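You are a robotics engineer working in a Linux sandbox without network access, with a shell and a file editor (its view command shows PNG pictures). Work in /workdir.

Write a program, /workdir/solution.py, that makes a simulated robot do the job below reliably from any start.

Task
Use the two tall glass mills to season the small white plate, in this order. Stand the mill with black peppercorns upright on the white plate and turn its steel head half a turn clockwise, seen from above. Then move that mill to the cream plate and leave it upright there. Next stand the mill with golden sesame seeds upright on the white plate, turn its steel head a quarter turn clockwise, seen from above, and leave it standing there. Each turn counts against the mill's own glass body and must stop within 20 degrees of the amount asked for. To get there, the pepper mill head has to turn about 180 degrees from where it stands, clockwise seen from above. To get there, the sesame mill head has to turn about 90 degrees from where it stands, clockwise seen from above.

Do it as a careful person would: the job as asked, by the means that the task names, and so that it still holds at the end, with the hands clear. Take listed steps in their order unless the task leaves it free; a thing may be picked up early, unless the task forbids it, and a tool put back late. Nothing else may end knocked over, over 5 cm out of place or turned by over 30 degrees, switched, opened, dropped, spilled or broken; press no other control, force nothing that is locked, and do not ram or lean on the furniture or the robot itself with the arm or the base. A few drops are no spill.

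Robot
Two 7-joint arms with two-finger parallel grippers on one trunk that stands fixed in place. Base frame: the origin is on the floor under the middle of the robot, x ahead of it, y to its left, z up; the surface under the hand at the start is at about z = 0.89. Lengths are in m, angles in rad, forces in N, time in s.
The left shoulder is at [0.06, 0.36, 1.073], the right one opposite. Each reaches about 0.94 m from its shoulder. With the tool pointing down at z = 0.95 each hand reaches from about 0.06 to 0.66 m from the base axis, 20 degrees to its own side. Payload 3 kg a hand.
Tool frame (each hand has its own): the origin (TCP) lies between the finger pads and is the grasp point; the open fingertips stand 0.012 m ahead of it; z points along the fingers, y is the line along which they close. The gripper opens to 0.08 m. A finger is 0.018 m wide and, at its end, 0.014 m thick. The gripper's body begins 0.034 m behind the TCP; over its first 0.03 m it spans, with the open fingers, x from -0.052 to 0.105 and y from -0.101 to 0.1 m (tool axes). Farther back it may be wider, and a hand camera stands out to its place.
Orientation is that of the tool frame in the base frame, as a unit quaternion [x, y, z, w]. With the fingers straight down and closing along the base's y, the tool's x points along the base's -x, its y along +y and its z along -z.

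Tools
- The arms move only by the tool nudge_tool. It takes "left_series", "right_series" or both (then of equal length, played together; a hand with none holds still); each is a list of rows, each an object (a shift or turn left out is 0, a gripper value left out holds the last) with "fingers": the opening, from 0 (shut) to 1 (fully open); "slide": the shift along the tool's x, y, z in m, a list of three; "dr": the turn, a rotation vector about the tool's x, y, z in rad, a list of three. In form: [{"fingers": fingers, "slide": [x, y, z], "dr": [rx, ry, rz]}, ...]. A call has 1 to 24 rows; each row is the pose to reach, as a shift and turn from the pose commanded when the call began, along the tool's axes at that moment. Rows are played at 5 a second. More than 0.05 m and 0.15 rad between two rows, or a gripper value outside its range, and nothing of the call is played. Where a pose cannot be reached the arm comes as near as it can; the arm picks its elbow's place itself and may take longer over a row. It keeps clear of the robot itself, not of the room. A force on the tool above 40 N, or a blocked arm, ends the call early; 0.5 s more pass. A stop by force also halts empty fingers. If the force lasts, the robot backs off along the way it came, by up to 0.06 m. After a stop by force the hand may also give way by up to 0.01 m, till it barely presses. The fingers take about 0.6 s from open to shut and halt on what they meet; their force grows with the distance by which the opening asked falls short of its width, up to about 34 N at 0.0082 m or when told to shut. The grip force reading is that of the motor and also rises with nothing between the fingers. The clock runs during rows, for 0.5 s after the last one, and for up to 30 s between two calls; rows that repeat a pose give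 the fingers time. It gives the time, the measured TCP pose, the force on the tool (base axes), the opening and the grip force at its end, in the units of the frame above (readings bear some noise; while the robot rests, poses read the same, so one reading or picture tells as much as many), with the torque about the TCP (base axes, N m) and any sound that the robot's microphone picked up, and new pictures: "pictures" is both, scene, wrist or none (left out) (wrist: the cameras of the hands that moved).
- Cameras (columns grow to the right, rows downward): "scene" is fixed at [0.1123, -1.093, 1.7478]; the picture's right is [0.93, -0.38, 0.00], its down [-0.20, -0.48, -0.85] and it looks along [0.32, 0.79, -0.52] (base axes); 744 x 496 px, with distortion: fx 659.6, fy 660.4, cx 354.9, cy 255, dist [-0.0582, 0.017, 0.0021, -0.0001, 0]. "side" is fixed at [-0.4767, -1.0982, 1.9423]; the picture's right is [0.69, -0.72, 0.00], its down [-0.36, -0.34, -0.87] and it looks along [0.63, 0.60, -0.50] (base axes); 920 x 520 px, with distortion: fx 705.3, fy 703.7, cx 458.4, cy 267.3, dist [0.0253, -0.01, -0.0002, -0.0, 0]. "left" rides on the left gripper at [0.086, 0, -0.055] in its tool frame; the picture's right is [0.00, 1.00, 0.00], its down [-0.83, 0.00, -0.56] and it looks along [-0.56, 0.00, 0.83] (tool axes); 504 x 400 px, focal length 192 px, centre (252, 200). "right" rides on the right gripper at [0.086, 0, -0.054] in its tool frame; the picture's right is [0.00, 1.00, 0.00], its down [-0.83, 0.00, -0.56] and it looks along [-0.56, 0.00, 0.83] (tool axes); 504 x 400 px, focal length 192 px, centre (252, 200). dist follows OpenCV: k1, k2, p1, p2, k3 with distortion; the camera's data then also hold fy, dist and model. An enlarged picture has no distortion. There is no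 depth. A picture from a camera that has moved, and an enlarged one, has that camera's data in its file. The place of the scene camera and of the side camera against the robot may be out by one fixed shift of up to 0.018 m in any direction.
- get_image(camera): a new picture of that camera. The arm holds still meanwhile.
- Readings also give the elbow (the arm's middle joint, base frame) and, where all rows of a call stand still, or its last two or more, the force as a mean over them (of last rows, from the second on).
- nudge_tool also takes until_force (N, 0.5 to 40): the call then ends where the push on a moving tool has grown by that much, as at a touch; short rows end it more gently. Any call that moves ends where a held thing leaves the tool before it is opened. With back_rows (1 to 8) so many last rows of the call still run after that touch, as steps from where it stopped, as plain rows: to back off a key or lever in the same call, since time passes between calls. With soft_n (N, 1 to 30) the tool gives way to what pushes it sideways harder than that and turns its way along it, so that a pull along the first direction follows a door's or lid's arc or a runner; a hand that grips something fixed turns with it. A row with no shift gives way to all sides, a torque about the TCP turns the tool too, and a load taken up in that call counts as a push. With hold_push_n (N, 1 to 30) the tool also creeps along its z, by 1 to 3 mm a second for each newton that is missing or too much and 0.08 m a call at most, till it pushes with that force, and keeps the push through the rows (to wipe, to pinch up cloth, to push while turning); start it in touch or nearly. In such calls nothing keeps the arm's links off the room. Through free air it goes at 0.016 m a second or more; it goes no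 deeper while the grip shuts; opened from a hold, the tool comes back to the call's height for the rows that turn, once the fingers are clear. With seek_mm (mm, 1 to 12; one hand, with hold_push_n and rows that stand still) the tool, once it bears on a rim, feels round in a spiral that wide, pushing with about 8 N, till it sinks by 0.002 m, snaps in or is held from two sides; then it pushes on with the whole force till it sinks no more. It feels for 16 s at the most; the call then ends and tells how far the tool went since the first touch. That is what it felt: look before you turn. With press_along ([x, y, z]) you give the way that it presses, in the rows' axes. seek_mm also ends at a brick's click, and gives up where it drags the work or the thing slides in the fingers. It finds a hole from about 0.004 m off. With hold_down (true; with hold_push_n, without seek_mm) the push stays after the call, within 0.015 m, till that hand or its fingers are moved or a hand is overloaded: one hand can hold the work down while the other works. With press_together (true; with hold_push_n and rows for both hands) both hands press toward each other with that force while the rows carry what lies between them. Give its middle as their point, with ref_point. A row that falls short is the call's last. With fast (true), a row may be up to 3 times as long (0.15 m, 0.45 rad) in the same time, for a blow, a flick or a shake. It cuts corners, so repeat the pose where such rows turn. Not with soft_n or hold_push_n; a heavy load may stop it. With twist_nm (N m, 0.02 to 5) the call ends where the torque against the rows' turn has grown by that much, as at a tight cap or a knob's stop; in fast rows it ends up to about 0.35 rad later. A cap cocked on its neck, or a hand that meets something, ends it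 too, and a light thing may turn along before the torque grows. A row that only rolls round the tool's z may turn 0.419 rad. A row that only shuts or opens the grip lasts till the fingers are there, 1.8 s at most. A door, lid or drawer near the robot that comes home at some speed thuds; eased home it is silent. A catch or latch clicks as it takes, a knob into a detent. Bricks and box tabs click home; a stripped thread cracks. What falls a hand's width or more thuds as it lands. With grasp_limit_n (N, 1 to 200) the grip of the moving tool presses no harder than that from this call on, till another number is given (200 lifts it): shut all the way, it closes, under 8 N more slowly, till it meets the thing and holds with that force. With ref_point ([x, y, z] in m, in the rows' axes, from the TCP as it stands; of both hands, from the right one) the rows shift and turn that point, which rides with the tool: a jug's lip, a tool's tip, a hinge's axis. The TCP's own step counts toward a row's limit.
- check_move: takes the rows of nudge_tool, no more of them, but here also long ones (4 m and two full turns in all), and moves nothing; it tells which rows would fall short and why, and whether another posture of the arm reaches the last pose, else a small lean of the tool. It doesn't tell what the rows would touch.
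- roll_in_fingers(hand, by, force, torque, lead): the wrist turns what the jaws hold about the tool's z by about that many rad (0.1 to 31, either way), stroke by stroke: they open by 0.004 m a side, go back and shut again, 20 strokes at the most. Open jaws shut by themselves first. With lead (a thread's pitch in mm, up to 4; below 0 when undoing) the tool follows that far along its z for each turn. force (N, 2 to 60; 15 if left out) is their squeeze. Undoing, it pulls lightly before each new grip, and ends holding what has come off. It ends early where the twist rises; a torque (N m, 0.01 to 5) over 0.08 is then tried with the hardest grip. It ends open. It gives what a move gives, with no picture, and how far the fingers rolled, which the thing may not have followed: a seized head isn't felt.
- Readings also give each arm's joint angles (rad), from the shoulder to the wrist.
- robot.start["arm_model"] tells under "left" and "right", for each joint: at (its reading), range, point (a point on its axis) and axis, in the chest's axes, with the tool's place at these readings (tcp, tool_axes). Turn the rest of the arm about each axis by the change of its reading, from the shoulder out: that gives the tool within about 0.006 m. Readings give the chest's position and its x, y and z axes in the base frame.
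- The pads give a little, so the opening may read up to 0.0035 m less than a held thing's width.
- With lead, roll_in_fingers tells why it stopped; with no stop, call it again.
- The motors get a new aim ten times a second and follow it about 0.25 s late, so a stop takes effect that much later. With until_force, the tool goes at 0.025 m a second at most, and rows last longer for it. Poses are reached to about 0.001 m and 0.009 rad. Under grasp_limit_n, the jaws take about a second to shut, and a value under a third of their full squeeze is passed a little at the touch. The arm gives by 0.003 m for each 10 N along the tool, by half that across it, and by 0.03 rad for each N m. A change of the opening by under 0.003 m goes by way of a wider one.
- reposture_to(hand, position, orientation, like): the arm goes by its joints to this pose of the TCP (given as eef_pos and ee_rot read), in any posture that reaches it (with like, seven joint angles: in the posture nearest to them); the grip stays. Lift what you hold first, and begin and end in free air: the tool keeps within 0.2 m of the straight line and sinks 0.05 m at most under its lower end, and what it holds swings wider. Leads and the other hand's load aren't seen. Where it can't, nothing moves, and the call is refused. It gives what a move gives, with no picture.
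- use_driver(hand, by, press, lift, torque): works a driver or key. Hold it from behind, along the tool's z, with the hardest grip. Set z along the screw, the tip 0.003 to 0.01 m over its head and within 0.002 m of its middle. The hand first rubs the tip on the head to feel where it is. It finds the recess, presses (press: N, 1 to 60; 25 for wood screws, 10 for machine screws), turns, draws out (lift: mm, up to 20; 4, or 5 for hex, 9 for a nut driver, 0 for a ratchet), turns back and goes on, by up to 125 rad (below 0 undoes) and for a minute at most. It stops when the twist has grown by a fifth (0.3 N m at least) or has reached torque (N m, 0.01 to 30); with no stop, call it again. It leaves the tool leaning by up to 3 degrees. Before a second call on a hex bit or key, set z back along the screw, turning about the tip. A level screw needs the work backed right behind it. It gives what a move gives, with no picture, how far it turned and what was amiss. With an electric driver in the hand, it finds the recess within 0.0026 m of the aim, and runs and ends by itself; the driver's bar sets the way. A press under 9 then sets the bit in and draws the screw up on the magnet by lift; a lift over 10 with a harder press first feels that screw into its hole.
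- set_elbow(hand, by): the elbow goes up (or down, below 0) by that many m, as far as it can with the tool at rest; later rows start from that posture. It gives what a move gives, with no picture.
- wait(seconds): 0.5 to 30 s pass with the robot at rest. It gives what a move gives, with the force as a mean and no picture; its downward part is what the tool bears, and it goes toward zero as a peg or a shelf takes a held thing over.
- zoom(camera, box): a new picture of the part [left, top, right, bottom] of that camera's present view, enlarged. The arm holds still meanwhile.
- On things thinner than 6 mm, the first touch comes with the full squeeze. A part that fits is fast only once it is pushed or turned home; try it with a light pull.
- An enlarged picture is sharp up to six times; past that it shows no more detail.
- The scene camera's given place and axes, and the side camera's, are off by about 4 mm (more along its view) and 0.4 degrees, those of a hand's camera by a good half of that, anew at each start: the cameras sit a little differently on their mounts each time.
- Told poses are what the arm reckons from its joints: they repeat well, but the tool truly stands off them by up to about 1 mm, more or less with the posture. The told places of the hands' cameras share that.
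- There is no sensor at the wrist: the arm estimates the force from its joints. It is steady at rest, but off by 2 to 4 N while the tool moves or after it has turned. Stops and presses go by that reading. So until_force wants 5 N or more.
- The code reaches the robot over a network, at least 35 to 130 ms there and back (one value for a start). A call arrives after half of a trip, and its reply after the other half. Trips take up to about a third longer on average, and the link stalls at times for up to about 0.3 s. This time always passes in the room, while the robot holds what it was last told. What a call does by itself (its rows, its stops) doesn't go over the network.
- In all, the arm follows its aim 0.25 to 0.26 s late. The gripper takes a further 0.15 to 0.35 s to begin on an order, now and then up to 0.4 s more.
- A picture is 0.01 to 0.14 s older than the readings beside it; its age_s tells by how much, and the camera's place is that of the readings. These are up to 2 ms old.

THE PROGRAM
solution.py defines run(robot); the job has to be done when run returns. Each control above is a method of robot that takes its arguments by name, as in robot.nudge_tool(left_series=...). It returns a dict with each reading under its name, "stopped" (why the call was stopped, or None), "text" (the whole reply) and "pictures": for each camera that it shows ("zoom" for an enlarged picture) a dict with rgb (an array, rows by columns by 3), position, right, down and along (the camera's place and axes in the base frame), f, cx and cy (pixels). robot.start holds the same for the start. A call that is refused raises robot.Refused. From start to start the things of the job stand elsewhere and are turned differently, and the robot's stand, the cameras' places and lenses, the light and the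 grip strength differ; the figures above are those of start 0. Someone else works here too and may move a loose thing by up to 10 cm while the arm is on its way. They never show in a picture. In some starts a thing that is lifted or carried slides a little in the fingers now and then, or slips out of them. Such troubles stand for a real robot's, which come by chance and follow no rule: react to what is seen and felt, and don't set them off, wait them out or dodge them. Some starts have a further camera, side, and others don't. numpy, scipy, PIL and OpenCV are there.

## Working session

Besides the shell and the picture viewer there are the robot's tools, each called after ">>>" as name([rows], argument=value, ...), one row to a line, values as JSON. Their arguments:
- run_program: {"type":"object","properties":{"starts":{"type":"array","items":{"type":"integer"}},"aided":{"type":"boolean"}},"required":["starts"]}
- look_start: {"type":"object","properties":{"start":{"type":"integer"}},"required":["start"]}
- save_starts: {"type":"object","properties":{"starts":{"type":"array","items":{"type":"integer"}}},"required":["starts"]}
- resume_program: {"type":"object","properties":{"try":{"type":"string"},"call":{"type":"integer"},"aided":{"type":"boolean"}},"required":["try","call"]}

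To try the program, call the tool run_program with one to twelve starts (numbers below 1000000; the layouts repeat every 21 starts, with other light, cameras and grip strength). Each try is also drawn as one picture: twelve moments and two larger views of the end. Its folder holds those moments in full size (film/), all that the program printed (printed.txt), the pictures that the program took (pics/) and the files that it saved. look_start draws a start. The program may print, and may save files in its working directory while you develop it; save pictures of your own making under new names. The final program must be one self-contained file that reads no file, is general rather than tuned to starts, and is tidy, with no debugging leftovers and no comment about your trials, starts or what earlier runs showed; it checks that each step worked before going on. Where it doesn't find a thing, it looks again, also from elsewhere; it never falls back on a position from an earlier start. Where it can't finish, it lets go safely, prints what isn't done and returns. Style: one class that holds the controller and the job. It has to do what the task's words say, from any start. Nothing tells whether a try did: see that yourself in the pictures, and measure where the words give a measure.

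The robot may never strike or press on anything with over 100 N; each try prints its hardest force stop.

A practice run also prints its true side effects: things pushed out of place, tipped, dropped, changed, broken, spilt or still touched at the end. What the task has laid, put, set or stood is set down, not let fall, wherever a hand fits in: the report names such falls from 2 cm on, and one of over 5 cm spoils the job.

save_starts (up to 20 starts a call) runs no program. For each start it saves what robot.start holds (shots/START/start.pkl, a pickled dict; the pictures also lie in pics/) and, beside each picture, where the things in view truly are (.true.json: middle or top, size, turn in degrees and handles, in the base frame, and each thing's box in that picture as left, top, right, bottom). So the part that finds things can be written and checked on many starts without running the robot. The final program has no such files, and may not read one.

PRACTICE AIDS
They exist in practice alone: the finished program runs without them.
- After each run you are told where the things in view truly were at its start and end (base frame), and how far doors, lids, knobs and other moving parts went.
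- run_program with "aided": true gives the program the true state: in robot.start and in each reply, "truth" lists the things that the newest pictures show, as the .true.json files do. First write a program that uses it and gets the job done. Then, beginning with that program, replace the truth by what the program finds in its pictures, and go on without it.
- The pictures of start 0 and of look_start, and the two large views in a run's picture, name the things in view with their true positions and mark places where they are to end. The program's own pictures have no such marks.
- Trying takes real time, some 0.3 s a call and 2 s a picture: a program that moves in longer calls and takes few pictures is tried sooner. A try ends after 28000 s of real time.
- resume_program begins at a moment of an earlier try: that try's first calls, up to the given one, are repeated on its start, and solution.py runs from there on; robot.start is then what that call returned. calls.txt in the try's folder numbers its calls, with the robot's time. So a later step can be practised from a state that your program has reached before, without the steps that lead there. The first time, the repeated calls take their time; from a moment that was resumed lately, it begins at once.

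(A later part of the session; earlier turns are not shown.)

```bash
cd /workdir && ls && wc -l src/* && cat src/a_head.py src/b_job.py
```

```text
base.py
build.py
dev_truth.py
ev.py
ev1.py
ev2.py
exp.py
kin.py
model.py
o1.txt
o2.txt
offline.py
pics
runs
shots
solution.py
src
start0
tools.py
v
  224 src/a_head.py
  218 src/b_job.py
  179 src/c_model.py
  204 src/d_plan.py
   77 src/e_move.py
  216 src/f_look.py
    3 src/z_run.py
 1121 total
"""Season the white plate with the pepper mill, then with the sesame mill.

One hand takes a mill by its neck from the side, which fits under the hanging
utensils, and keeps hold of the glass while the other hand turns the head.
Mills, plates and the sink are found with the hand cameras; every move is
checked beforehand against a ball model of the arms and a map of the room.
Lengths are in metres and angles in radians.
"""
import cv2
import numpy as np
from scipy.spatial.transform import Rotation

HANDS = ("left", "right")
MILLS = ("pepper", "sesame")
THINGS = ("white", "cream", *MILLS)
OTHER = {"left": "right", "right": "left", "pepper": "sesame", "sesame": "pepper"}
SIDE = {"left": 1.0, "right": -1.0}
UP = np.array([0.0, 0.0, 1.0])
CIRCLE = np.array([(np.cos(a), np.sin(a), 0) for a in np.arange(64) * np.pi / 32])
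COUNTER = 0.89
FULL_OPENING = 0.08

PLATE_RADIUS = {"white": 0.0893, "cream": 0.0993}
PLATE_RIM = 0.02
PLATE_FLOOR = 0.006

# A mill as a stack of cylinders: radius, bottom and top above its foot.
MILL_SHAPE = ((0.0305, 0.0, 0.04), (0.026, 0.04, 0.075), (0.0215, 0.075, 0.124),
              (0.023, 0.124, 0.145), (0.026, 0.145, 0.165), (0.0295, 0.165, 0.187))
MILL_RADIUS, MILL_HEIGHT = 0.0305, 0.187
FILL_RADIUS, FILL_TAPER, FILL_BOTTOM = 0.0275, 0.125, 0.005
HEAD_GRIP = 0.176
# Heights to carry a mill at, best first, and how far it can slide there before it widens and is caught.
CARRY_GRIPS = {0.110: 0.005, 0.098: 0.017, 0.128: 0.007}
HOLD_GRIPS = (0.098, 0.068)
BODY_WIDTHS = (0.036, 0.052)
HEAD_WIDTHS = (0.052, 0.064)
WAY_OUT = 0.07
TURN_SLACK = np.radians(4)

# Where the left hand looks from (the right one opposite): x, y, z and yaw. It rests at the first.
VIEWPOINTS = ((0.35, 0.41, 1.31, -0.8), (0.38, 0.12, 1.32, -0.2), (0.47, 0.36, 1.27, -1.3),
              (0.28, 0.26, 1.27, -0.4))

# The part of the counter that is searched, as a grid for top views.
CELL = 0.002
PALENESS = np.float32([1, -2.5, 1])
EDGE_NOISE = 0.015
GRID = np.stack(np.meshgrid(np.arange(0.16, 1.1, CELL), np.arange(-0.8, 0.5, CELL), COUNTER,
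                            indexing="ij"), axis=-1)[:, :, 0]
SINK_DEPTH, SINK_FROM_EDGE = 0.361, 0.495

# Places to keep out of, measured from the sink's far left corner at counter height.
# Boxes are x, y and z ranges; posts are x, y, radius, bottom and top.
ROOM_BOXES = (
    (-0.495, 1.0, -2.0, 2.0, -1.0, 0.0),           # counter
    (0.205, 1.0, -2.0, 2.0, 0.0, 2.0),             # wall
    (-0.150, 1.0, -2.0, 2.0, 0.615, 2.0),          # wall cabinets
    (-0.048, 0.050, 0.433, 0.648, 0.297, 0.7),     # ladle, spoon and turners
    (-0.024, 0.024, 0.406, 0.450, 0.227, 0.7),     # wooden spatula
    (-0.065, 0.080, 0.238, 0.413, 0.345, 0.7),     # scrubbers and cotton gloves
    (-0.080, 0.085, 0.133, 0.233, 0.315, 0.7),     # rubber gloves
    (-0.055, 0.085, 0.133, 0.223, 0.228, 0.7),     # their fingers
    (0.085, 0.2, 0.328, 0.370, 0.0, 0.045),        # sloping knife block, in steps
    (0.085, 0.2, 0.298, 0.328, 0.0, 0.075),
    (0.085, 0.2, 0.258, 0.298, 0.0, 0.120),
    (0.085, 0.2, 0.073, 0.258, 0.0, 0.190),
    (0.085, 0.2, -0.107, 0.073, 0.0, 0.330),       # utensil crocks
    (-0.150, 0.2, -1.000, -0.107, 0.0, 0.400),     # bottles and tap
    (-0.100, 0.2, 0.848, 2.0, 0.0, 0.130),         # drinking glass
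    (0.040, 0.2, 0.838, 2.0, 0.0, 0.260),          # measuring jug
    (-0.235, 0.2, 0.913, 2.0, 0.0, 0.070),         # bowl and scale
)
ROOM_POSTS = (
    (0.138, 0.540, 0.024, 0.0, 0.110),             # spice jars
    (0.138, 0.599, 0.024, 0.0, 0.110),
    (0.138, 0.661, 0.024, 0.0, 0.110),
    (0.140, 0.753, 0.040, 0.0, 0.055),             # pinch bowls
    (0.030, 0.783, 0.040, 0.0, 0.055),
    (-0.160, 0.778, 0.043, 0.0, 0.096),            # mug and its handle
    (-0.178, 0.828, 0.022, 0.0, 0.090),
)

# Balls around the upright right arm (the left is its mirror image):
# link, x, y and z from the shoulder, radius.
ARM_BALLS = (
    (0, 0, 0, -0.20, 0.06), (1, 0, 0, -0.13, 0.058), (1, 0, -0.035, -0.065, 0.058),
    (1, 0, -0.07, 0, 0.06), (2, 0, 0, 0, 0.06), (2, 0, 0.07, 0, 0.06),
    (2, 0, 0.035, 0.065, 0.058), (2, 0, 0, 0.14, 0.06), (3, 0, 0, 0.215, 0.06),
    (3, 0.04, 0.03, 0.275, 0.058), (3, 0.0825, 0.052, 0.316, 0.06),
    (4, 0.0825, -0.052, 0.316, 0.06), (4, 0.04, -0.03, 0.357, 0.06), (4, 0, 0, 0.405, 0.06),
    (5, 0, 0, 0.47, 0.06), (5, 0, 0.03, 0.515, 0.055), (5, 0, 0.075, 0.56, 0.035),
    (5, 0, 0.087, 0.605, 0.035), (5, 0, 0.092, 0.65, 0.038), (5, 0, 0.08, 0.70, 0.054),
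    (5, 0, 0.035, 0.70, 0.05), (6, 0, -0.009, 0.70, 0.052), (6, -0.044, -0.009, 0.70, 0.05),
    (6, -0.088, 0, 0.658, 0.05), (6, -0.088, 0, 0.70, 0.048), (6, -0.088, 0, 0.735, 0.047),
    (7, -0.088, 0, 0.77, 0.047), (7, -0.088, -0.06, 0.778, 0.032), (7, -0.088, 0.085, 0.80, 0.02),
)
# Balls around the gripper, in its tool frame: x, y, z, radius. A finger's y counts from its pad.
PALM_BALLS = (tuple((0, y, -0.056, 0.02) for y in np.linspace(-0.084, 0.084, 9))
              + tuple((0, y, -0.086, 0.026) for y in np.linspace(-0.074, 0.074, 5)))
CAMERA_BALLS = ((0.091, 0, -0.069, 0.019), (0.055, 0, -0.084, 0.012))
FINGER_BALLS = ((0.003, 0.0072, 0.002, 0.0075), (-0.003, 0.0072, 0.002, 0.0075),
                (0, 0.015, -0.016, 0.009), (0, 0.018, -0.031, 0.01))
MAST_BALLS = (tuple((-0.17, 0, z, 0.05) for z in np.arange(0.9, 1.5, 0.08))
              + ((-0.13, 0.05, 1.55, 0.1), (-0.13, -0.05, 1.55, 0.1)))

# Clearances are told as a share of the gap that is wanted around each part.
WANTED_GAP = {"arm": 0.03, "palm": 0.02, "camera": 0.014, "finger": 0.006, "mill": 0.02}
GOOD, PASSABLE = 0.6, 0.3
TRIES = 7


def unit(vectors):
    return vectors / np.linalg.norm(vectors, axis=-1, keepdims=True)


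def heading(yaw):
    return np.stack([np.cos(yaw), np.sin(yaw), np.zeros_like(yaw)], axis=-1)


def tool_axes(yaw, pitch, camera_up=True):
    """Axes of a tool that points along yaw, dips by pitch and closes its fingers level."""
    yaw, pitch, camera_up = np.broadcast_arrays(np.asarray(yaw, float), pitch, camera_up)
    z = heading(yaw) * np.cos(pitch)[..., None] - UP * np.sin(pitch)[..., None]
    y = heading(yaw + np.where(camera_up, -np.pi / 2, np.pi / 2))
    return np.stack([np.cross(y, z), y, z], axis=-1)


def grasp_pose(grasp, foot):
    return foot + UP * grasp["height"], tool_axes(grasp["yaw"], grasp["pitch"])


def viewpoint(hand, x, y, z, yaw):
    return np.array([x, y * SIDE[hand], z]), tool_axes(yaw * SIDE[hand], 1.3, False)


def spread(corners, steps):
    """Points along a polyline, so many for each leg, without its first corner."""
    return np.array([a + (b - a) * k / n for a, b, n in zip(corners, corners[1:], steps)
                     for k in range(1, n + 1)])


def between(pose, goal, step):
    """Tool poses in a straight line from one to another, at most a step and a small turn apart."""
    (place, axes), (goal_place, goal_axes) = pose, goal
    turn = Rotation.from_matrix(axes.T @ goal_axes).as_rotvec()
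    count = int(max(np.linalg.norm(goal_place - place) / step, np.linalg.norm(turn) / 0.11)) + 1
    return [(place + share * (goal_place - place), axes @ Rotation.from_rotvec(share * turn).as_matrix())
            for share in np.arange(1, count + 1) / count]


def apart(a, b):
    """Level distance between two places."""
    return np.linalg.norm((a - b)[..., :2], axis=-1)


def ramp(values, zero, one):
    return np.clip((values - zero) / (one - zero), 0, 1)


def project(camera, points):
    """Columns and rows of points in a picture; those behind the camera land far outside it."""
    rays = (points - camera["position"]) @ np.array([camera["right"], camera["down"], camera["along"]]).T
    pixels = camera["f"] * rays[..., :2] / rays[..., 2:].clip(1e-4) + (camera["cx"], camera["cy"])
    return (pixels - 0.5).clip(-2e4, 2e4).astype(np.float32)


def sample(view, image, points):
    """An image's values at a table of points; NaN where they are out of sight."""
    return cv2.remap(image.astype(np.float32), project(view, points), None, cv2.INTER_LINEAR,
                     borderValue=(np.nan,) * 3)


def tones(rgb):
    """Brightness, redness and yellowness on a log scale, where light and colour cast only add."""
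    red, green, blue = np.moveaxis(np.log(rgb + np.float32(4)), -1, 0)
    return np.stack([(red + green + blue) / 3, red - green, green - blue], axis=-1)


def around(view, feet, radii, heights, turns):
    """Points on mills as a camera sees them: a turn of 0 faces it, 1 and -1 are the two sides."""
    toward = view["position"] - feet
    side = np.arccos((radii / apart(view["position"], feet)[:, None]).clip(0, 1))
    angles = np.arctan2(toward[:, 1], toward[:, 0])[:, None] + turns * side
    return feet[:, None] + heading(angles) * radii[:, None] + UP * heights[:, None]


def covered(view, outlines):
    """The pixels that these convex shapes cover."""
    mask = np.zeros(view["rgb"].shape[:2], np.uint8)
    for outline in outlines:
        if ((outline - view["position"]) @ view["along"]).min() > 0:
            cv2.fillConvexPoly(mask, cv2.convexHull(project(view, outline).round().astype(np.int32)), 1)
    return mask > 0


def mill_outlines(feet):
    return [np.vstack([foot + (radius + 0.003) * CIRCLE + UP * height for height in heights])
            for foot in feet for radius, *heights in MILL_SHAPE]


def lattice(middle, reach, step):
    """Places around a middle, out to a reach along x and y."""
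    ranges = [np.arange(-round(far / step), round(far / step) + 1) * step for far in reach]
    return middle + np.stack(np.meshgrid(*ranges, 0), axis=-1).reshape(-1, 3)


def peak(places, scores):
    """The middle of the best scoring places."""
    places, scores = places.reshape(-1, 3), scores.ravel()
    weights = (scores - scores.max() + 0.02).clip(0) * (apart(places, places[scores.argmax()]) < 0.01)
    return weights @ places / weights.sum()


def best_of(search):
    """The best plan of a random search, which is repeated while that plan is a tight one."""
    best = None
    for _ in range(3):
        best = max(filter(None, [best, *search()]), key=lambda plan: plan["merit"], default=None)
        if best and best["clear"] > 0.85:
            break
    return best


class Seasoning:
    """The controller and the job."""

    def __init__(self, robot):
        self.robot = robot
        self.reading = robot.start
        self.random = np.random.default_rng(0)
        self.arms, self.mounts, self.rest = {}, {}, {}
        self.sink = None                    # x and y of its far left corner
        self.mills, self.plates = {}, {}    # middles of their feet and of their floors
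        self.sightings = {name: {} for name in THINGS}
        self.hold = None                    # the grasp of the hand that is around a mill's glass
        self.turned = dict.fromkeys(MILLS, 0.0)
        for hand in HANDS:
            self.build_arm(hand)
            self.build_mount(hand)

    # ---------------------------------------------------------------- the job

    def run(self):
        steps = [
            ("find the mills and the plates", self.survey),
            ("stand the pepper mill on the white plate", self.bring, "pepper", "white"),
            ("turn the pepper mill's head half a turn", self.grind, "pepper", np.pi),
            ("stand the pepper mill on the cream plate", self.bring, "pepper", "cream"),
            ("stand the sesame mill on the white plate", self.bring, "sesame", "white"),
            ("turn the sesame mill's head a quarter turn", self.grind, "sesame", np.pi / 2),
            ("leave the pepper mill on the cream plate", self.bring, "pepper", "cream"),
            ("leave the sesame mill on the white plate", self.bring, "sesame", "white")]
        for done, (_, step, *arguments) in enumerate(steps):
            try:
                step(*arguments)
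            except (RuntimeError, self.robot.Refused) as trouble:
                print("Stopped:", trouble)
                print("Not done:", "; ".join(left[0] for left in steps[done:]))
                self.give_up()
                return
        print("Done: turned the pepper mill by {:.0f} and the sesame mill by {:.0f} degrees.".format(
            *np.degrees(list(self.turned.values()))))

    def survey(self):
        """Swing the hands out to where their cameras overlook the counter, and find everything."""
        for hand in HANDS:
            self.set_fingers(hand, FULL_OPENING)
            self.glide(hand, [viewpoint(hand, *VIEWPOINTS[0])], 0.04)
            self.rest[hand] = self.joints(hand)
            self.centre_mount(hand)
        self.locate()
        self.look(*HANDS)

    def bring(self, name, plate):
        """Stand a mill on a plate, until it is seen there with the hands away."""
        for _ in range(TRIES):
            if not self.stands_on(name, plate):
                plan = self.plan_fetch(name, self.plates[plate])
                if plan:
                    self.move_mill(name, plan["grasp"], plate=plate)
                else:
                    self.make_room(name, self.plates[plate])
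                self.locate()
        if not self.stands_on(name, plate):
            raise RuntimeError(f"the {name} mill did not get onto the {plate} plate")

    def grind(self, name, angle):
        """Turn a mill's head clockwise on the white plate, while the other hand holds its glass."""
        for _ in range(TRIES):
            self.bring(name, "white")
            stroke = self.plan_turn(name)
            if stroke and self.take(name, stroke["grasp"]):
                self.turn_head(name, stroke, angle)
                self.park(stroke["hand"])
            self.withdraw()
            self.locate()
            if angle - self.turned[name] < TURN_SLACK:
                return
        raise RuntimeError(f"the {name} mill's head turned by only {np.degrees(self.turned[name]):.0f} degrees")

    def give_up(self):
        """Set down what is carried, open the hands and take them away, as far as that can be done."""
        try:
            if self.hold:
                self.set_fingers(OTHER[self.hold["hand"]], FULL_OPENING)
            if self.sink is not None:
                self.withdraw()
        except (RuntimeError, self.robot.Refused) as trouble:
            print("The hands are not clear:", trouble)

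    def stands_on(self, name, plate):
        return apart(self.mills[name], self.plates[plate]) < 0.02

    # ---------------------------------------------------------------- handling a mill

    def move_mill(self, name, grasp, plate=None, spot=None):
        """Make one attempt to stand a mill on a plate or on a spot of the counter."""
        if self.take(name, grasp):
            self.carry(plate, spot)
        self.withdraw()

    def make_room(self, name, goal):
        """Set the other mill out of the way, or this one where a hand can take it further."""
        for mover in (OTHER[name], name):
            plan = self.plan_detour(mover, name, goal)
            if plan:
                self.move_mill(mover, plan["grasp"], spot=plan["spot"])
                return

    def take(self, name, grasp):
        """Grip a mill's glass, looking on the way in. Backs out if it is gone or things have moved."""
        hand, planned = grasp["hand"], self.places()
        self.set_fingers(hand, grasp["opening"])
        if not self.travel(hand, grasp["stage"]):
            return False
        way_back = [self.pose(hand)]
        for distance in (grasp["way_in"], *(d for d in (0.1, 0.05, 0) if d < grasp["way_in"] - 0.03)):
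            in_place = name in self.look(hand) and not self.moved_since(planned)
            pose = grasp_pose(grasp, self.mills[name] - distance * heading(grasp["yaw"]))
            if not in_place or not self.glide(hand, [pose], 0.02 if distance else 0.012):
                self.glide(hand, way_back)
                return False
            way_back.insert(0, pose)
        self.hold = dict(grasp, name=name, lifted=False)
        return self.grip(hand, BODY_WIDTHS)

    def carry(self, plate, spot):
        """Carry the gripped mill in short legs and set it down, watching the grip and the goal."""
        hand, name = self.hold["hand"], self.hold["name"]
        way, planned = [], self.places()
        self.sightings[name].clear()
        for _ in range(5 * TRIES):
            if not self.grips(hand, BODY_WIDTHS):
                return
            if way or not plate:
                self.look(OTHER[hand])
            else:
                self.search([plate], [OTHER[hand]])
            goal = self.plates[plate] if plate else spot
            if apart(self.mills[name], goal) < 0.012:
                if not self.hold["lifted"]:
                    return
                self.set_down()
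                way = []
                continue
            if not way or self.moved_since(planned):
                plan, planned = self.plan_onward(goal), self.places()
                if not plan:
                    return
                way = plan["way"]
            if not self.carry_to(way.pop(0)):
                way = []

    def carry_to(self, corner):
        """Move the gripped mill to a row of its way. Tells whether it got there."""
        hold = self.hold
        hold.update(yaw=corner[3], lifted=True, way_in=WAY_OUT, opening=FULL_OPENING)
        arrived = self.glide(hold["hand"], [grasp_pose(hold, corner[:3])], 0.015)
        place, axes = self.pose(hold["hand"])
        hold["yaw"] = np.arctan2(axes[1, 2], axes[0, 2])
        self.mills[hold["name"]] = place - UP * hold["height"]
        return arrived

    def set_down(self):
        """Lower the gripped mill until it is felt to stand, twice at the same height."""
        hold = self.hold
        hand, name = hold["hand"], hold["name"]
        self.mills[name] = self.grounded(self.mills[name])
        for _ in range(4):
            before = self.pose(hand)[0][2]
            self.glide(hand, [grasp_pose(hold, self.mills[name] - 0.004 * UP)], 0.003, until_force=7)
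            if before - self.pose(hand)[0][2] < 0.002:
                break
        hold["lifted"] = False

    def put_aside(self):
        """Set the lifted mill down where it is, or on the nearest free spot if a plate's rim is below."""
        name = self.hold["name"]
        if self.over_rim(self.mills[name]):
            spots = sorted(self.free_spots(name), key=lambda spot: apart(spot, self.mills[name]))
            for corner in next(filter(None, map(self.plan_onward, spots[:20])), {"way": []})["way"]:
                self.carry_to(corner)
        self.set_down()

    def withdraw(self):
        """Let go of the mill once it stands, back away from it and bring both arms to rest."""
        if self.hold:
            hand = self.hold["hand"]
            if self.hold["lifted"] and self.opening(hand) > BODY_WIDTHS[0]:
                self.put_aside()
            hold, self.hold = self.hold, None
            self.set_fingers(hand, hold["opening"])
            place, axes = self.pose(hand)
            self.glide(hand, [(place - hold["way_in"] * heading(hold["yaw"]), axes)])
        for hand in HANDS:
            self.park(hand)

    def turn_head(self, name, stroke, angle):
        """Turn the head in equal strokes, counting what the wrist turns while both grips hold."""
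        hand, axes, holder = stroke["hand"], stroke["axes"], self.hold["hand"]
        self.set_fingers(hand, FULL_OPENING)
        if not self.travel(hand, stroke["stage"]):
            return
        stage, head = self.pose(hand), self.pose(holder)[0] + UP * (HEAD_GRIP - self.hold["height"])
        fine = (self.glide(hand, [(head - 0.045 * axes[:, 2], axes)])
                and self.glide(hand, [(head, axes)], until_force=15))
        while fine and angle - self.turned[name] > TURN_SLACK:
            left = angle - self.turned[name]
            share = min(left / np.ceil((left - TURN_SLACK) / stroke["span"]), stroke["span"])
            fine = self.grip(hand, HEAD_WIDTHS) and self.grips(holder, BODY_WIDTHS)
            if fine:
                before = self.pose(hand)[1]
                fine = self.glide(hand, [(head, Rotation.from_rotvec(-UP * share).as_matrix() @ axes)])
                if self.grips(hand, HEAD_WIDTHS) and self.grips(holder, BODY_WIDTHS):
                    self.turned[name] -= Rotation.from_matrix(self.pose(hand)[1] @ before.T).as_rotvec()[2]
                else:
                    fine = False
            self.set_fingers(hand, FULL_OPENING)
            fine = self.glide(hand, [(head, axes)]) and fine
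        self.glide(hand, [stage])
```

```bash
cd /workdir && cat src/c_model.py src/d_plan.py
```

```text
    # ---------------------------------------------------------------- arm and room model

    def build_arm(self, hand):
        """Joint axes, limits and covering balls of one arm, in its starting posture."""
        start = self.robot.start
        model = start["arm_model"][hand]
        chest, chest_axes = np.array(start["chest position"]), np.array(start["chest axes"])
        axes = unit(np.array(model["axis"]) @ chest_axes)
        arm = self.arms[hand] = {
            "at": np.array(model["at"]), "limits": np.array(model["range"]).T,
            "points": np.array(model["point"]) @ chest_axes + chest, "axes": axes,
            "skews": np.array([np.cross(np.eye(3), axis) for axis in axes]),
            "tcp": np.array(model["tcp"]) @ chest_axes + chest,
            "tool": (np.array(model["tool_axes"]) @ chest_axes).T}
        turns, shifts = self.link_frames(hand, np.zeros(7))
        balls = []
        for link, x, y, z, radius in ARM_BALLS:
            upright = arm["points"][1] + (x, -SIDE[hand] * y, z)
            balls.append((link, (upright - shifts[link]) @ turns[link], radius, "arm", 0))
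        for part, shapes, jaws in (("palm", PALM_BALLS, [0]), ("camera", CAMERA_BALLS, [0]),
                                   ("finger", FINGER_BALLS, [-1, 1])):
            for x, y, z, radius in shapes:
                balls += [(7, arm["tcp"] + arm["tool"] @ (x, y * (jaw or 1), z), radius, part, jaw)
                          for jaw in jaws]
        for key, values in zip(("links", "centres", "radii", "parts", "jaws"), zip(*balls)):
            arm[key] = np.array(values)
        arm["wanted"] = np.array([WANTED_GAP[part] for part in arm["parts"]])

    def link_frames(self, hand, joints):
        """How each link is turned and shifted from the starting posture, for any batch of joints."""
        arm = self.arms[hand]
        angle = (joints - arm["at"])[..., None, None]
        skews = arm["skews"]
        steps = np.eye(3) + np.sin(angle) * skews + (1 - np.cos(angle)) * (skews @ skews)
        turns = np.empty(joints.shape[:-1] + (8, 3, 3))
        shifts = np.zeros(joints.shape[:-1] + (8, 3))
        turns[..., 0, :, :] = np.eye(3)
        for i, point in enumerate(arm["points"]):
            before = turns[..., i, :, :]
            after = turns[..., i + 1, :, :] = before @ steps[..., i, :, :]
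            shifts[..., i + 1, :] = shifts[..., i, :] + (before - after) @ point
        return turns, shifts

    def tool_pose(self, hand, joints):
        arm = self.arms[hand]
        turns, shifts = self.link_frames(hand, joints)
        return turns[..., 7, :, :] @ arm["tcp"] + shifts[..., 7, :], turns[..., 7, :, :] @ arm["tool"]

    def solve(self, hand, joints, place, axes, rounds=3):
        """Reach tool poses by the least joint motion, as the robot does. Gives joints and success."""
        arm = self.arms[hand]
        low, high = arm["limits"] + [[0.05], [-0.05]]
        for left in range(rounds, -1, -1):
            turns, shifts = self.link_frames(hand, joints)
            tcp = turns[:, 7] @ arm["tcp"] + shifts[:, 7]
            tool = turns[:, 7] @ arm["tool"]
            twist = 0.5 * np.cross(tool, axes, axis=-2).sum(-1)
            error = np.concatenate([place - tcp, twist], axis=1)
            if not left:
                break
            pivots = np.einsum("nkij,kj->nki", turns[:, :7], arm["points"]) + shifts[:, :7]
            spins = np.einsum("nkij,kj->nki", turns[:, :7], arm["axes"])
            effect = np.concatenate([np.cross(spins, tcp[:, None] - pivots), spins], axis=2)
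            normal = effect.transpose(0, 2, 1) @ effect + 2e-5 * np.eye(6)
            step = (effect @ np.linalg.solve(normal, error[..., None]))[..., 0]
            step /= np.maximum(1, np.abs(step).max(1, keepdims=True) / 0.35)
            joints = np.clip(joints + step, low, high)
        reached = (np.abs(error).max(1) < 5e-4) & ((tool * axes).sum((1, 2)) > 2)
        inside = ((joints > low) & (joints < high)).all(1)
        elbow_bent, wrist_unfolded = joints[:, 3] > 0.6, joints[:, 5] < 2.5
        return joints, reached & inside & elbow_bent & wrist_unfolded

    def follow(self, hand, joints, places, axes):
        """Predict the joints along paths of tool poses (steps by paths), and where they hold."""
        track, holds, fine = [], [], np.ones(len(joints), bool)
        for place, turn in zip(places, np.broadcast_to(axes, places.shape + (3,))):
            joints, reached = self.solve(hand, joints, place, turn)
            fine = fine & reached
            track.append(joints)
            holds.append(fine)
        return np.array(track), np.array(holds)

    def postures(self, hand, places, axes):
        """One posture for each tool pose, with a random elbow and wrist."""
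        count = len(places)
        ahead = places - self.arms[hand]["points"][1]
        swivel = self.random.uniform(-0.5, 1.1, count)
        seeds = np.zeros((8, count, 7))
        seeds[..., 0] = -SIDE[hand] * np.arctan2(ahead[:, 1], ahead[:, 0]) - swivel
        seeds[..., 1:4] = np.stack([np.full(count, 0.3), swivel, np.full(count, 1.9)], axis=1)
        seeds[..., 4:] = self.random.uniform([-2.7, 0.2, -3.4], [2.7, 1.7, 1.9], (8, count, 3))
        likeness = (self.tool_pose(hand, seeds)[1] * axes).sum((-1, -2))
        joints, reached = self.solve(hand, seeds[likeness.argmax(0), np.arange(count)], places, axes, 25)
        return joints, reached & (np.abs(joints[:, [0, 2]]) < 1.9).all(1) & (np.abs(joints[:, 1]) < 1.6)

    def balls(self, hand, joints, opening):
        """Centres of an arm's balls."""
        arm = self.arms[hand]
        turns, shifts = self.link_frames(hand, joints)
        centres = np.empty(joints.shape[:-1] + arm["centres"].shape)
        for link in range(8):
            own = arm["links"] == link
            centres[..., own, :] = (arm["centres"][own] @ np.swapaxes(turns[..., link, :, :], -1, -2)
                                    + shifts[..., link, None, :])
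        half = turns[..., 7, :, :] @ arm["tool"][:, 1] * np.asarray(opening)[..., None] / 2
        return (centres + arm["jaws"][:, None] * half[..., None, :]).astype(np.float32)

    def obstacles(self, without=None):
        """Boxes and posts of the room, the plates and the mills, in the base frame."""
        x, y = self.sink
        boxes = np.array(ROOM_BOXES) + (x, x, y, y, COUNTER, COUNTER)
        posts = list(np.array(ROOM_POSTS) + (x, y, 0, COUNTER, COUNTER))
        for name, (x, y, _) in self.plates.items():
            posts.append((x, y, PLATE_RADIUS[name], COUNTER, COUNTER + PLATE_RIM))
        for name, (x, y, z) in self.mills.items():
            if name != without:
                posts += [(x, y, radius, z + low, z + high) for radius, low, high in MILL_SHAPE]
        return boxes.astype(np.float32), np.array(posts, np.float32)

    def room_clearance(self, hand, centres, without=None):
        """Least clearance of an arm from the room, the mast and its own shoulder."""
        arm = self.arms[hand]
        boxes, posts = self.obstacles(without)
        x, y, z = np.ascontiguousarray(np.moveaxis(centres, -1, 0))
        nearest = np.full(x.shape, np.inf, np.float32)
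        for x0, x1, y0, y1, z0, z1 in boxes:
            nearest = np.minimum(nearest, (x - x.clip(x0, x1)) ** 2 + (y - y.clip(y0, y1)) ** 2
                                 + (z - z.clip(z0, z1)) ** 2)
        for x0, y0, radius, z0, z1 in posts:
            level = np.maximum(np.sqrt((x - x0) ** 2 + (y - y0) ** 2) - radius, 0)
            nearest = np.minimum(nearest, level ** 2 + (z - z.clip(z0, z1)) ** 2)
        room = ((np.sqrt(nearest) - arm["radii"]) / arm["wanted"]).min(-1)
        mast, inner, outer = np.array(MAST_BALLS), arm["links"] <= 2, arm["links"] >= 5
        own = np.minimum(
            self.gap(centres, arm["radii"], mast[:, :3], mast[:, 3]),
            self.gap(centres[..., outer, :], arm["radii"][outer],
                     centres[..., inner, :], arm["radii"][inner]))
        return np.minimum(room, own / WANTED_GAP["arm"])

    @staticmethod
    def gap(centres, radii, others, other_radii):
        """Least gap between two sets of balls."""
        others = others.astype(np.float32)
        squares = ((centres ** 2).sum(-1)[..., :, None] + (others ** 2).sum(-1)[..., None, :]
                   - 2 * centres @ np.swapaxes(others, -1, -2))
        reach = (radii[:, None] + other_radii).astype(np.float32)
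        return (np.sqrt(np.maximum(squares, 0)) - reach).min((-1, -2))

    def arms_clearance(self, hand, centres, others):
        """Least clearance between the two arms; the grippers may come closer than the links."""
        arm = self.arms[hand]
        padded = arm["radii"] + np.where(arm["parts"] == "arm", 0.01, 0)
        return self.gap(centres, padded, others, padded) / WANTED_GAP["camera"]

    def clearance(self, hand, joints, opening, without=None):
        """Least clearance of postures from everything, the other arm standing as it does; 1 at most."""
        centres = self.balls(hand, joints, opening)
        other = OTHER[hand]
        others = self.balls(other, self.joints(other), self.opening(other))
        return np.minimum(self.room_clearance(hand, centres, without),
                          self.arms_clearance(hand, centres, others)).clip(None, 1)

    def mill_gaps(self, name, feet, sag=0):
        """Level gaps between a mill at these places and each obstacle that is at its height."""
        boxes, posts = self.obstacles(name)
        boxes = boxes[1:]
        x, y, z = np.moveaxis(feet, -1, 0)[..., None]
        level = np.concatenate([
            np.hypot(x - x.clip(boxes[:, 0], boxes[:, 1]), y - y.clip(boxes[:, 2], boxes[:, 3])),
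            np.hypot(x - posts[:, 0], y - posts[:, 1]) - posts[:, 2]], axis=-1) - MILL_RADIUS
        bottoms, tops = np.concatenate([boxes[:, 4:], posts[:, 3:]]).T
        return np.where((z - sag < tops + 0.002) & (z + MILL_HEIGHT > bottoms - 0.008), level, 1)

    def mill_clearance(self, name, feet, sag):
        """Least clearance of a carried mill along paths (steps by paths); it may start out tight."""
        clear = self.mill_gaps(name, feet, sag) / WANTED_GAP["mill"]
        clear += (1 - clear[0]).clip(0) * np.exp(-(apart(feet, feet[0]) / 0.08) ** 2)[..., None]
        return clear.min((0, 2)).clip(None, 1)

    # ---------------------------------------------------------------- planning

    def grasps(self, hand, name, heights, count):
        """Side grasps of a mill with a clear way in, best first."""
        foot, random = self.mills[name], self.random
        yaw = np.where(random.random(count) < 0.5, random.normal(0, 0.25, count),
                       -SIDE[hand] * random.uniform(-1.2, 1.9, count))
        height = random.choice(heights, count)
        pitch = random.choice(np.radians([-3, 0, 3, 6]), count)
        opening = random.choice([FULL_OPENING, 0.066, 0.054], count)
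        axes, tcp = tool_axes(yaw, pitch), foot + UP * height[:, None]
        joints, reached = self.postures(hand, tcp, axes)
        keep = np.flatnonzero(reached)
        keep = keep[self.clearance(hand, joints[keep], opening[keep], name) > PASSABLE]
        way_in = ((foot[0] - self.sink[0] + 0.1) / np.cos(yaw).clip(0.5)).clip(0.1, 0.26)
        back = tcp - heading(yaw) * way_in[:, None]
        corners = np.array([tcp, back, back + 0.04 * UP])[:, keep]
        way = np.concatenate([corners[:1], spread(corners, (12, 1))])
        track, holds = self.follow(hand, joints[keep], way, axes[keep])
        clear = self.clearance(hand, track, opening[keep], name).min(0)
        low, high = self.arms[hand]["limits"]
        slack = np.minimum(track - low, high - track).min((0, 2)).clip(None, 0.3)
        found = []
        for k, i in enumerate(keep):
            if holds[-1, k] and clear[k] > PASSABLE:
                cost = (0.06 * heights.index(height[i]) + 4 * (FULL_OPENING - opening[i])
                        + 0.3 * abs(pitch[i]) + 0.3 * (0.3 - slack[k]) + 0.2 * max(0, 1.1 - joints[i, 3]))
                found.append({
                    "hand": hand, "yaw": yaw[i], "pitch": pitch[i], "height": height[i],
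                    "opening": opening[i], "joints": joints[i], "way_in": way_in[i], "stage": track[-1, k],
                    "clear": clear[k], "cost": cost})
        return sorted(found, key=lambda grasp: grasp["cost"] - grasp["clear"])

    def plan_carry(self, name, grasps, goal, count):
        """The best of many random ways to bring a mill to a place, by one hand's grasps.

        A way has rows of the foot's x, y, z and the tool's yaw. It may skim the
        counter until it is out from under the utensils, and ends over the goal.
        """
        if not grasps:
            return None
        hand, foot, random = grasps[0]["hand"], self.mills[name], self.random
        pick = random.integers(len(grasps), size=count)
        yaw, pitch, height, joints, clear, cost = (
            np.array([grasp[key] for grasp in grasps])[pick]
            for key in ("yaw", "pitch", "height", "joints", "clear", "cost"))
        sag = np.array([CARRY_GRIPS[at] for at in height])
        high = COUNTER + PLATE_RIM + sag + 0.004
        skim = (random.random(count) < 0.5) & (foot[2] < COUNTER + 0.003)
        swerve = random.normal(0, 0.6, count) * random.integers(2, size=count)
        draw = random.uniform(0.03, 0.24, count) * (skim | (random.random(count) < 0.7))
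        out = foot - heading(yaw + swerve) * draw[:, None]
        bend = (out + goal) / 2 + random.normal(0, 0.07, (count, 3)) * random.integers(2, size=(count, 1))
        last_yaw = yaw + random.normal(0, 0.6, count) * (random.random(count) < 0.85)
        first_z = np.where(skim, foot[2] + sag + 0.003, high)
        corners = np.empty((7, count, 4))
        for corner, place, z, turn in zip(
                corners, (foot, foot, out, out, bend, goal, goal),
                (foot[2], first_z, first_z, high, high, high, goal[2]),
                (yaw, yaw, yaw, yaw, (yaw + last_yaw) / 2, last_yaw, last_yaw)):
            corner[:, :2], corner[:, 2], corner[:, 3] = place[..., :2], z, turn
        way = spread(corners, (1, 12, 1, 9, 9, 1))
        clear = np.minimum(clear, self.mill_clearance(name, way[:-1, :, :3], sag[:, None]))
        cost = cost + 0.3 * apart(corners[1:], corners[:-1]).sum(0) + 0.03 * (abs(last_yaw - yaw) + skim)
        withdrawn = corners[-1].copy()
        withdrawn[:, :3] -= WAY_OUT * heading(last_yaw)
        way = np.concatenate([way, spread([corners[-1], withdrawn], [3])])
        keep = np.flatnonzero(clear > PASSABLE)
        track, holds = self.follow(hand, joints[keep], way[:, keep, :3] + UP * height[keep, None],
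                                   tool_axes(way[:, keep, 3], pitch[keep]))
        keep, track = keep[holds[-1]], track[:, holds[-1]]
        if not len(keep):
            return None
        clear = np.minimum(clear[keep], self.clearance(hand, track, 0.045, name).min(0))
        low, top = self.arms[hand]["limits"]
        slack = np.minimum(track - low, top - track).min((0, 2)).clip(None, 0.3)
        merit = clear - cost[keep] + 0.4 * slack
        best = merit.argmax()
        if clear[best] <= PASSABLE:
            return None
        corners = corners[:-1, keep[best]]
        legs = np.ceil((np.abs(np.diff(corners, axis=0)) / (0.12, 0.12, 0.12, 1)).max(1) - 0.01).astype(int)
        return {"grasp": grasps[pick[keep[best]]], "way": list(spread(corners, legs)),
                "clear": clear[best], "merit": merit[best]}

    def plan_onward(self, goal):
        """The best way to a place with the present hold."""
        grasp = dict(self.hold, joints=self.joints(self.hold["hand"]), clear=1.0)
        return best_of(lambda: [self.plan_carry(grasp["name"], [grasp], goal, 300)])

    def plan_fetch(self, name, goal):
        """The best grasp and way to a place, with either hand."""
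        return best_of(lambda: [
            self.plan_carry(name, self.grasps(hand, name, list(CARRY_GRIPS), 700)[:25], goal, 400)
            for hand in HANDS])

    def free_spots(self, name):
        """Random places on the counter where a mill would stand well apart from everything."""
        spots = self.random.uniform((-0.35, 0.1, COUNTER), (0.05, 0.75, COUNTER), (300, 3)) + (*self.sink, 0)
        return spots[self.mill_gaps(name, spots).min(-1) > 0.04]

    def plan_detour(self, mover, name, goal):
        """A plan to set one mill on a spot that opens a way for the named mill to its goal."""
        home = self.mills[mover]
        if mover != name and home[2] > COUNTER:
            return None
        for spot in sorted(self.free_spots(mover)[:12], key=lambda spot: apart(spot, home)):
            self.mills[mover] = spot
            onward = self.plan_fetch(name, goal)
            self.mills[mover] = home
            plan = onward and onward["clear"] > GOOD and self.plan_fetch(mover, spot)
            if plan:
                return dict(plan, spot=spot)
        return None

    def sweeps(self, hand, name, pitches, count):
        """Clockwise strokes around a mill's head that clear the room, each with its way in."""
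        random = self.random
        yaw, pitch = random.uniform(-np.pi, np.pi, count), random.choice(np.radians(pitches), count)
        camera_up = random.random(count) < 0.5
        tcp = np.tile(self.mills[name] + UP * HEAD_GRIP, (count, 1))
        axes = tool_axes(yaw - np.radians(np.arange(0, 91, 7.5))[:, None], pitch, camera_up)
        joints, reached = self.postures(hand, tcp, axes[0])
        keep = np.flatnonzero(reached)
        keep = keep[self.room_clearance(hand, self.balls(hand, joints[keep], FULL_OPENING), name) > PASSABLE]
        joints, tcp, axes = joints[keep], tcp[keep], axes[:, keep]
        way_in, enters = self.follow(hand, joints, spread([tcp, tcp - 0.08 * axes[0, ..., 2]], [4]), axes[0])
        stroke, holds = self.follow(hand, joints, np.tile(tcp, (len(axes), 1, 1)), axes)
        track = np.concatenate([way_in[::-1], stroke])
        centres = self.balls(hand, track, FULL_OPENING)
        clear = np.where(np.concatenate([enters, holds]), self.room_clearance(hand, centres, name), 0)
        keep = clear[:7].min(0) > PASSABLE
        cost = 0.02 * np.abs(track[0] - self.joints(hand)).sum(-1)
        return {"hand": hand, "stage": track[0, keep], "axes": axes[0, keep],
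                "centres": centres[:, keep], "clear": clear[:, keep], "cost": cost[keep]}

    def best_stroke(self, sweeps, grasp):
        """The best stroke beside the hand that holds the glass: clear first, then long."""
        hand = sweeps["hand"]
        if not len(sweeps["cost"]):
            return None
        holder = self.balls(grasp["hand"], grasp["joints"], 0.045)
        clear = np.minimum(sweeps["clear"], self.arms_clearance(hand, sweeps["centres"], holder))
        clear = np.minimum.accumulate(clear.clip(None, grasp["clear"]))[6:]
        spans = np.arange(15, 91, 7.5)
        merit = clear - grasp["cost"] - sweeps["cost"] - 0.08 * np.ceil(90 / spans)[:, None]
        step, best = np.unravel_index(merit.argmax(), merit.shape)
        if clear[step, best] <= PASSABLE:
            return None
        return {"hand": hand, "grasp": grasp, "stage": sweeps["stage"][best], "axes": sweeps["axes"][best],
                "span": np.radians(spans[step]), "clear": clear[step, best], "merit": merit[step, best]}

    def plan_turn(self, name):
        """A grasp of a standing mill's glass, and the other hand's stroke at its head."""
        def search():
            for hand in HANDS:
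                sweeps = self.sweeps(OTHER[hand], name, (90, 90, 60, 45, 30), 600)
                varied = {}
                for grasp in self.grasps(hand, name, HOLD_GRIPS, 500):
                    varied.setdefault((round(grasp["yaw"] / 0.25), grasp["height"]), grasp)
                yield from (self.best_stroke(sweeps, grasp) for grasp in varied.values())
        return best_of(search)

    def plan_route(self, hand, goal):
        """Postures that lead through free air to a posture, by growing two trees toward each other."""
        start, opening = self.joints(hand), self.opening(hand)
        ends = np.array([start, goal])
        at_ends = self.clearance(hand, ends, opening)

        def line(a, b):
            points = spread([a, b], [int(np.abs(b - a).max() / 0.03) + 1])
            from_ends = np.abs(points[:, None] - ends).max(-1)
            needed = (at_ends - 0.1 + 2 * from_ends).min(1).clip(None, 0.99)
            blocked = self.clearance(hand, points, opening) < needed
            return points[:blocked.argmax()] if blocked.any() else points, not blocked.any()

        def grow(tree, toward):
            nearest = min(tree, key=lambda branch: np.linalg.norm(branch[-1] - toward))
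            points, arrived = line(nearest[-1], toward)
            if len(points):
                tree.append(nearest + [points[-1 if arrived else len(points) // 2]])
            return arrived

        low, high = self.arms[hand]["limits"]
        low, high = np.maximum(ends.min(0) - 0.7, low + 0.1), np.minimum(ends.max(0) + 0.7, high - 0.1)
        low[3], high[5] = max(low[3], 0.7), min(high[5], 2.5)
        trees = [[start]], [[goal]]
        for turn in range(600):
            one, two = trees[turn % 2], trees[1 - turn % 2]
            if turn:
                grow(one, self.random.uniform(low, high))
            if grow(two, one[-1][-1]):
                break
        else:
            return None
        route = trees[0][-1] + trees[1][-1][-2::-1]
        for _ in range(4):
            points, route = [route[0], *spread(route, [6] * len(route))], [route[-1]]
            while len(points) > 1:
                skip = next((i for i, point in enumerate(points[:-2]) if line(route[-1], point)[1]), -2)
                route.append(points[skip])
                points = points[:skip + 1]
        return route
```

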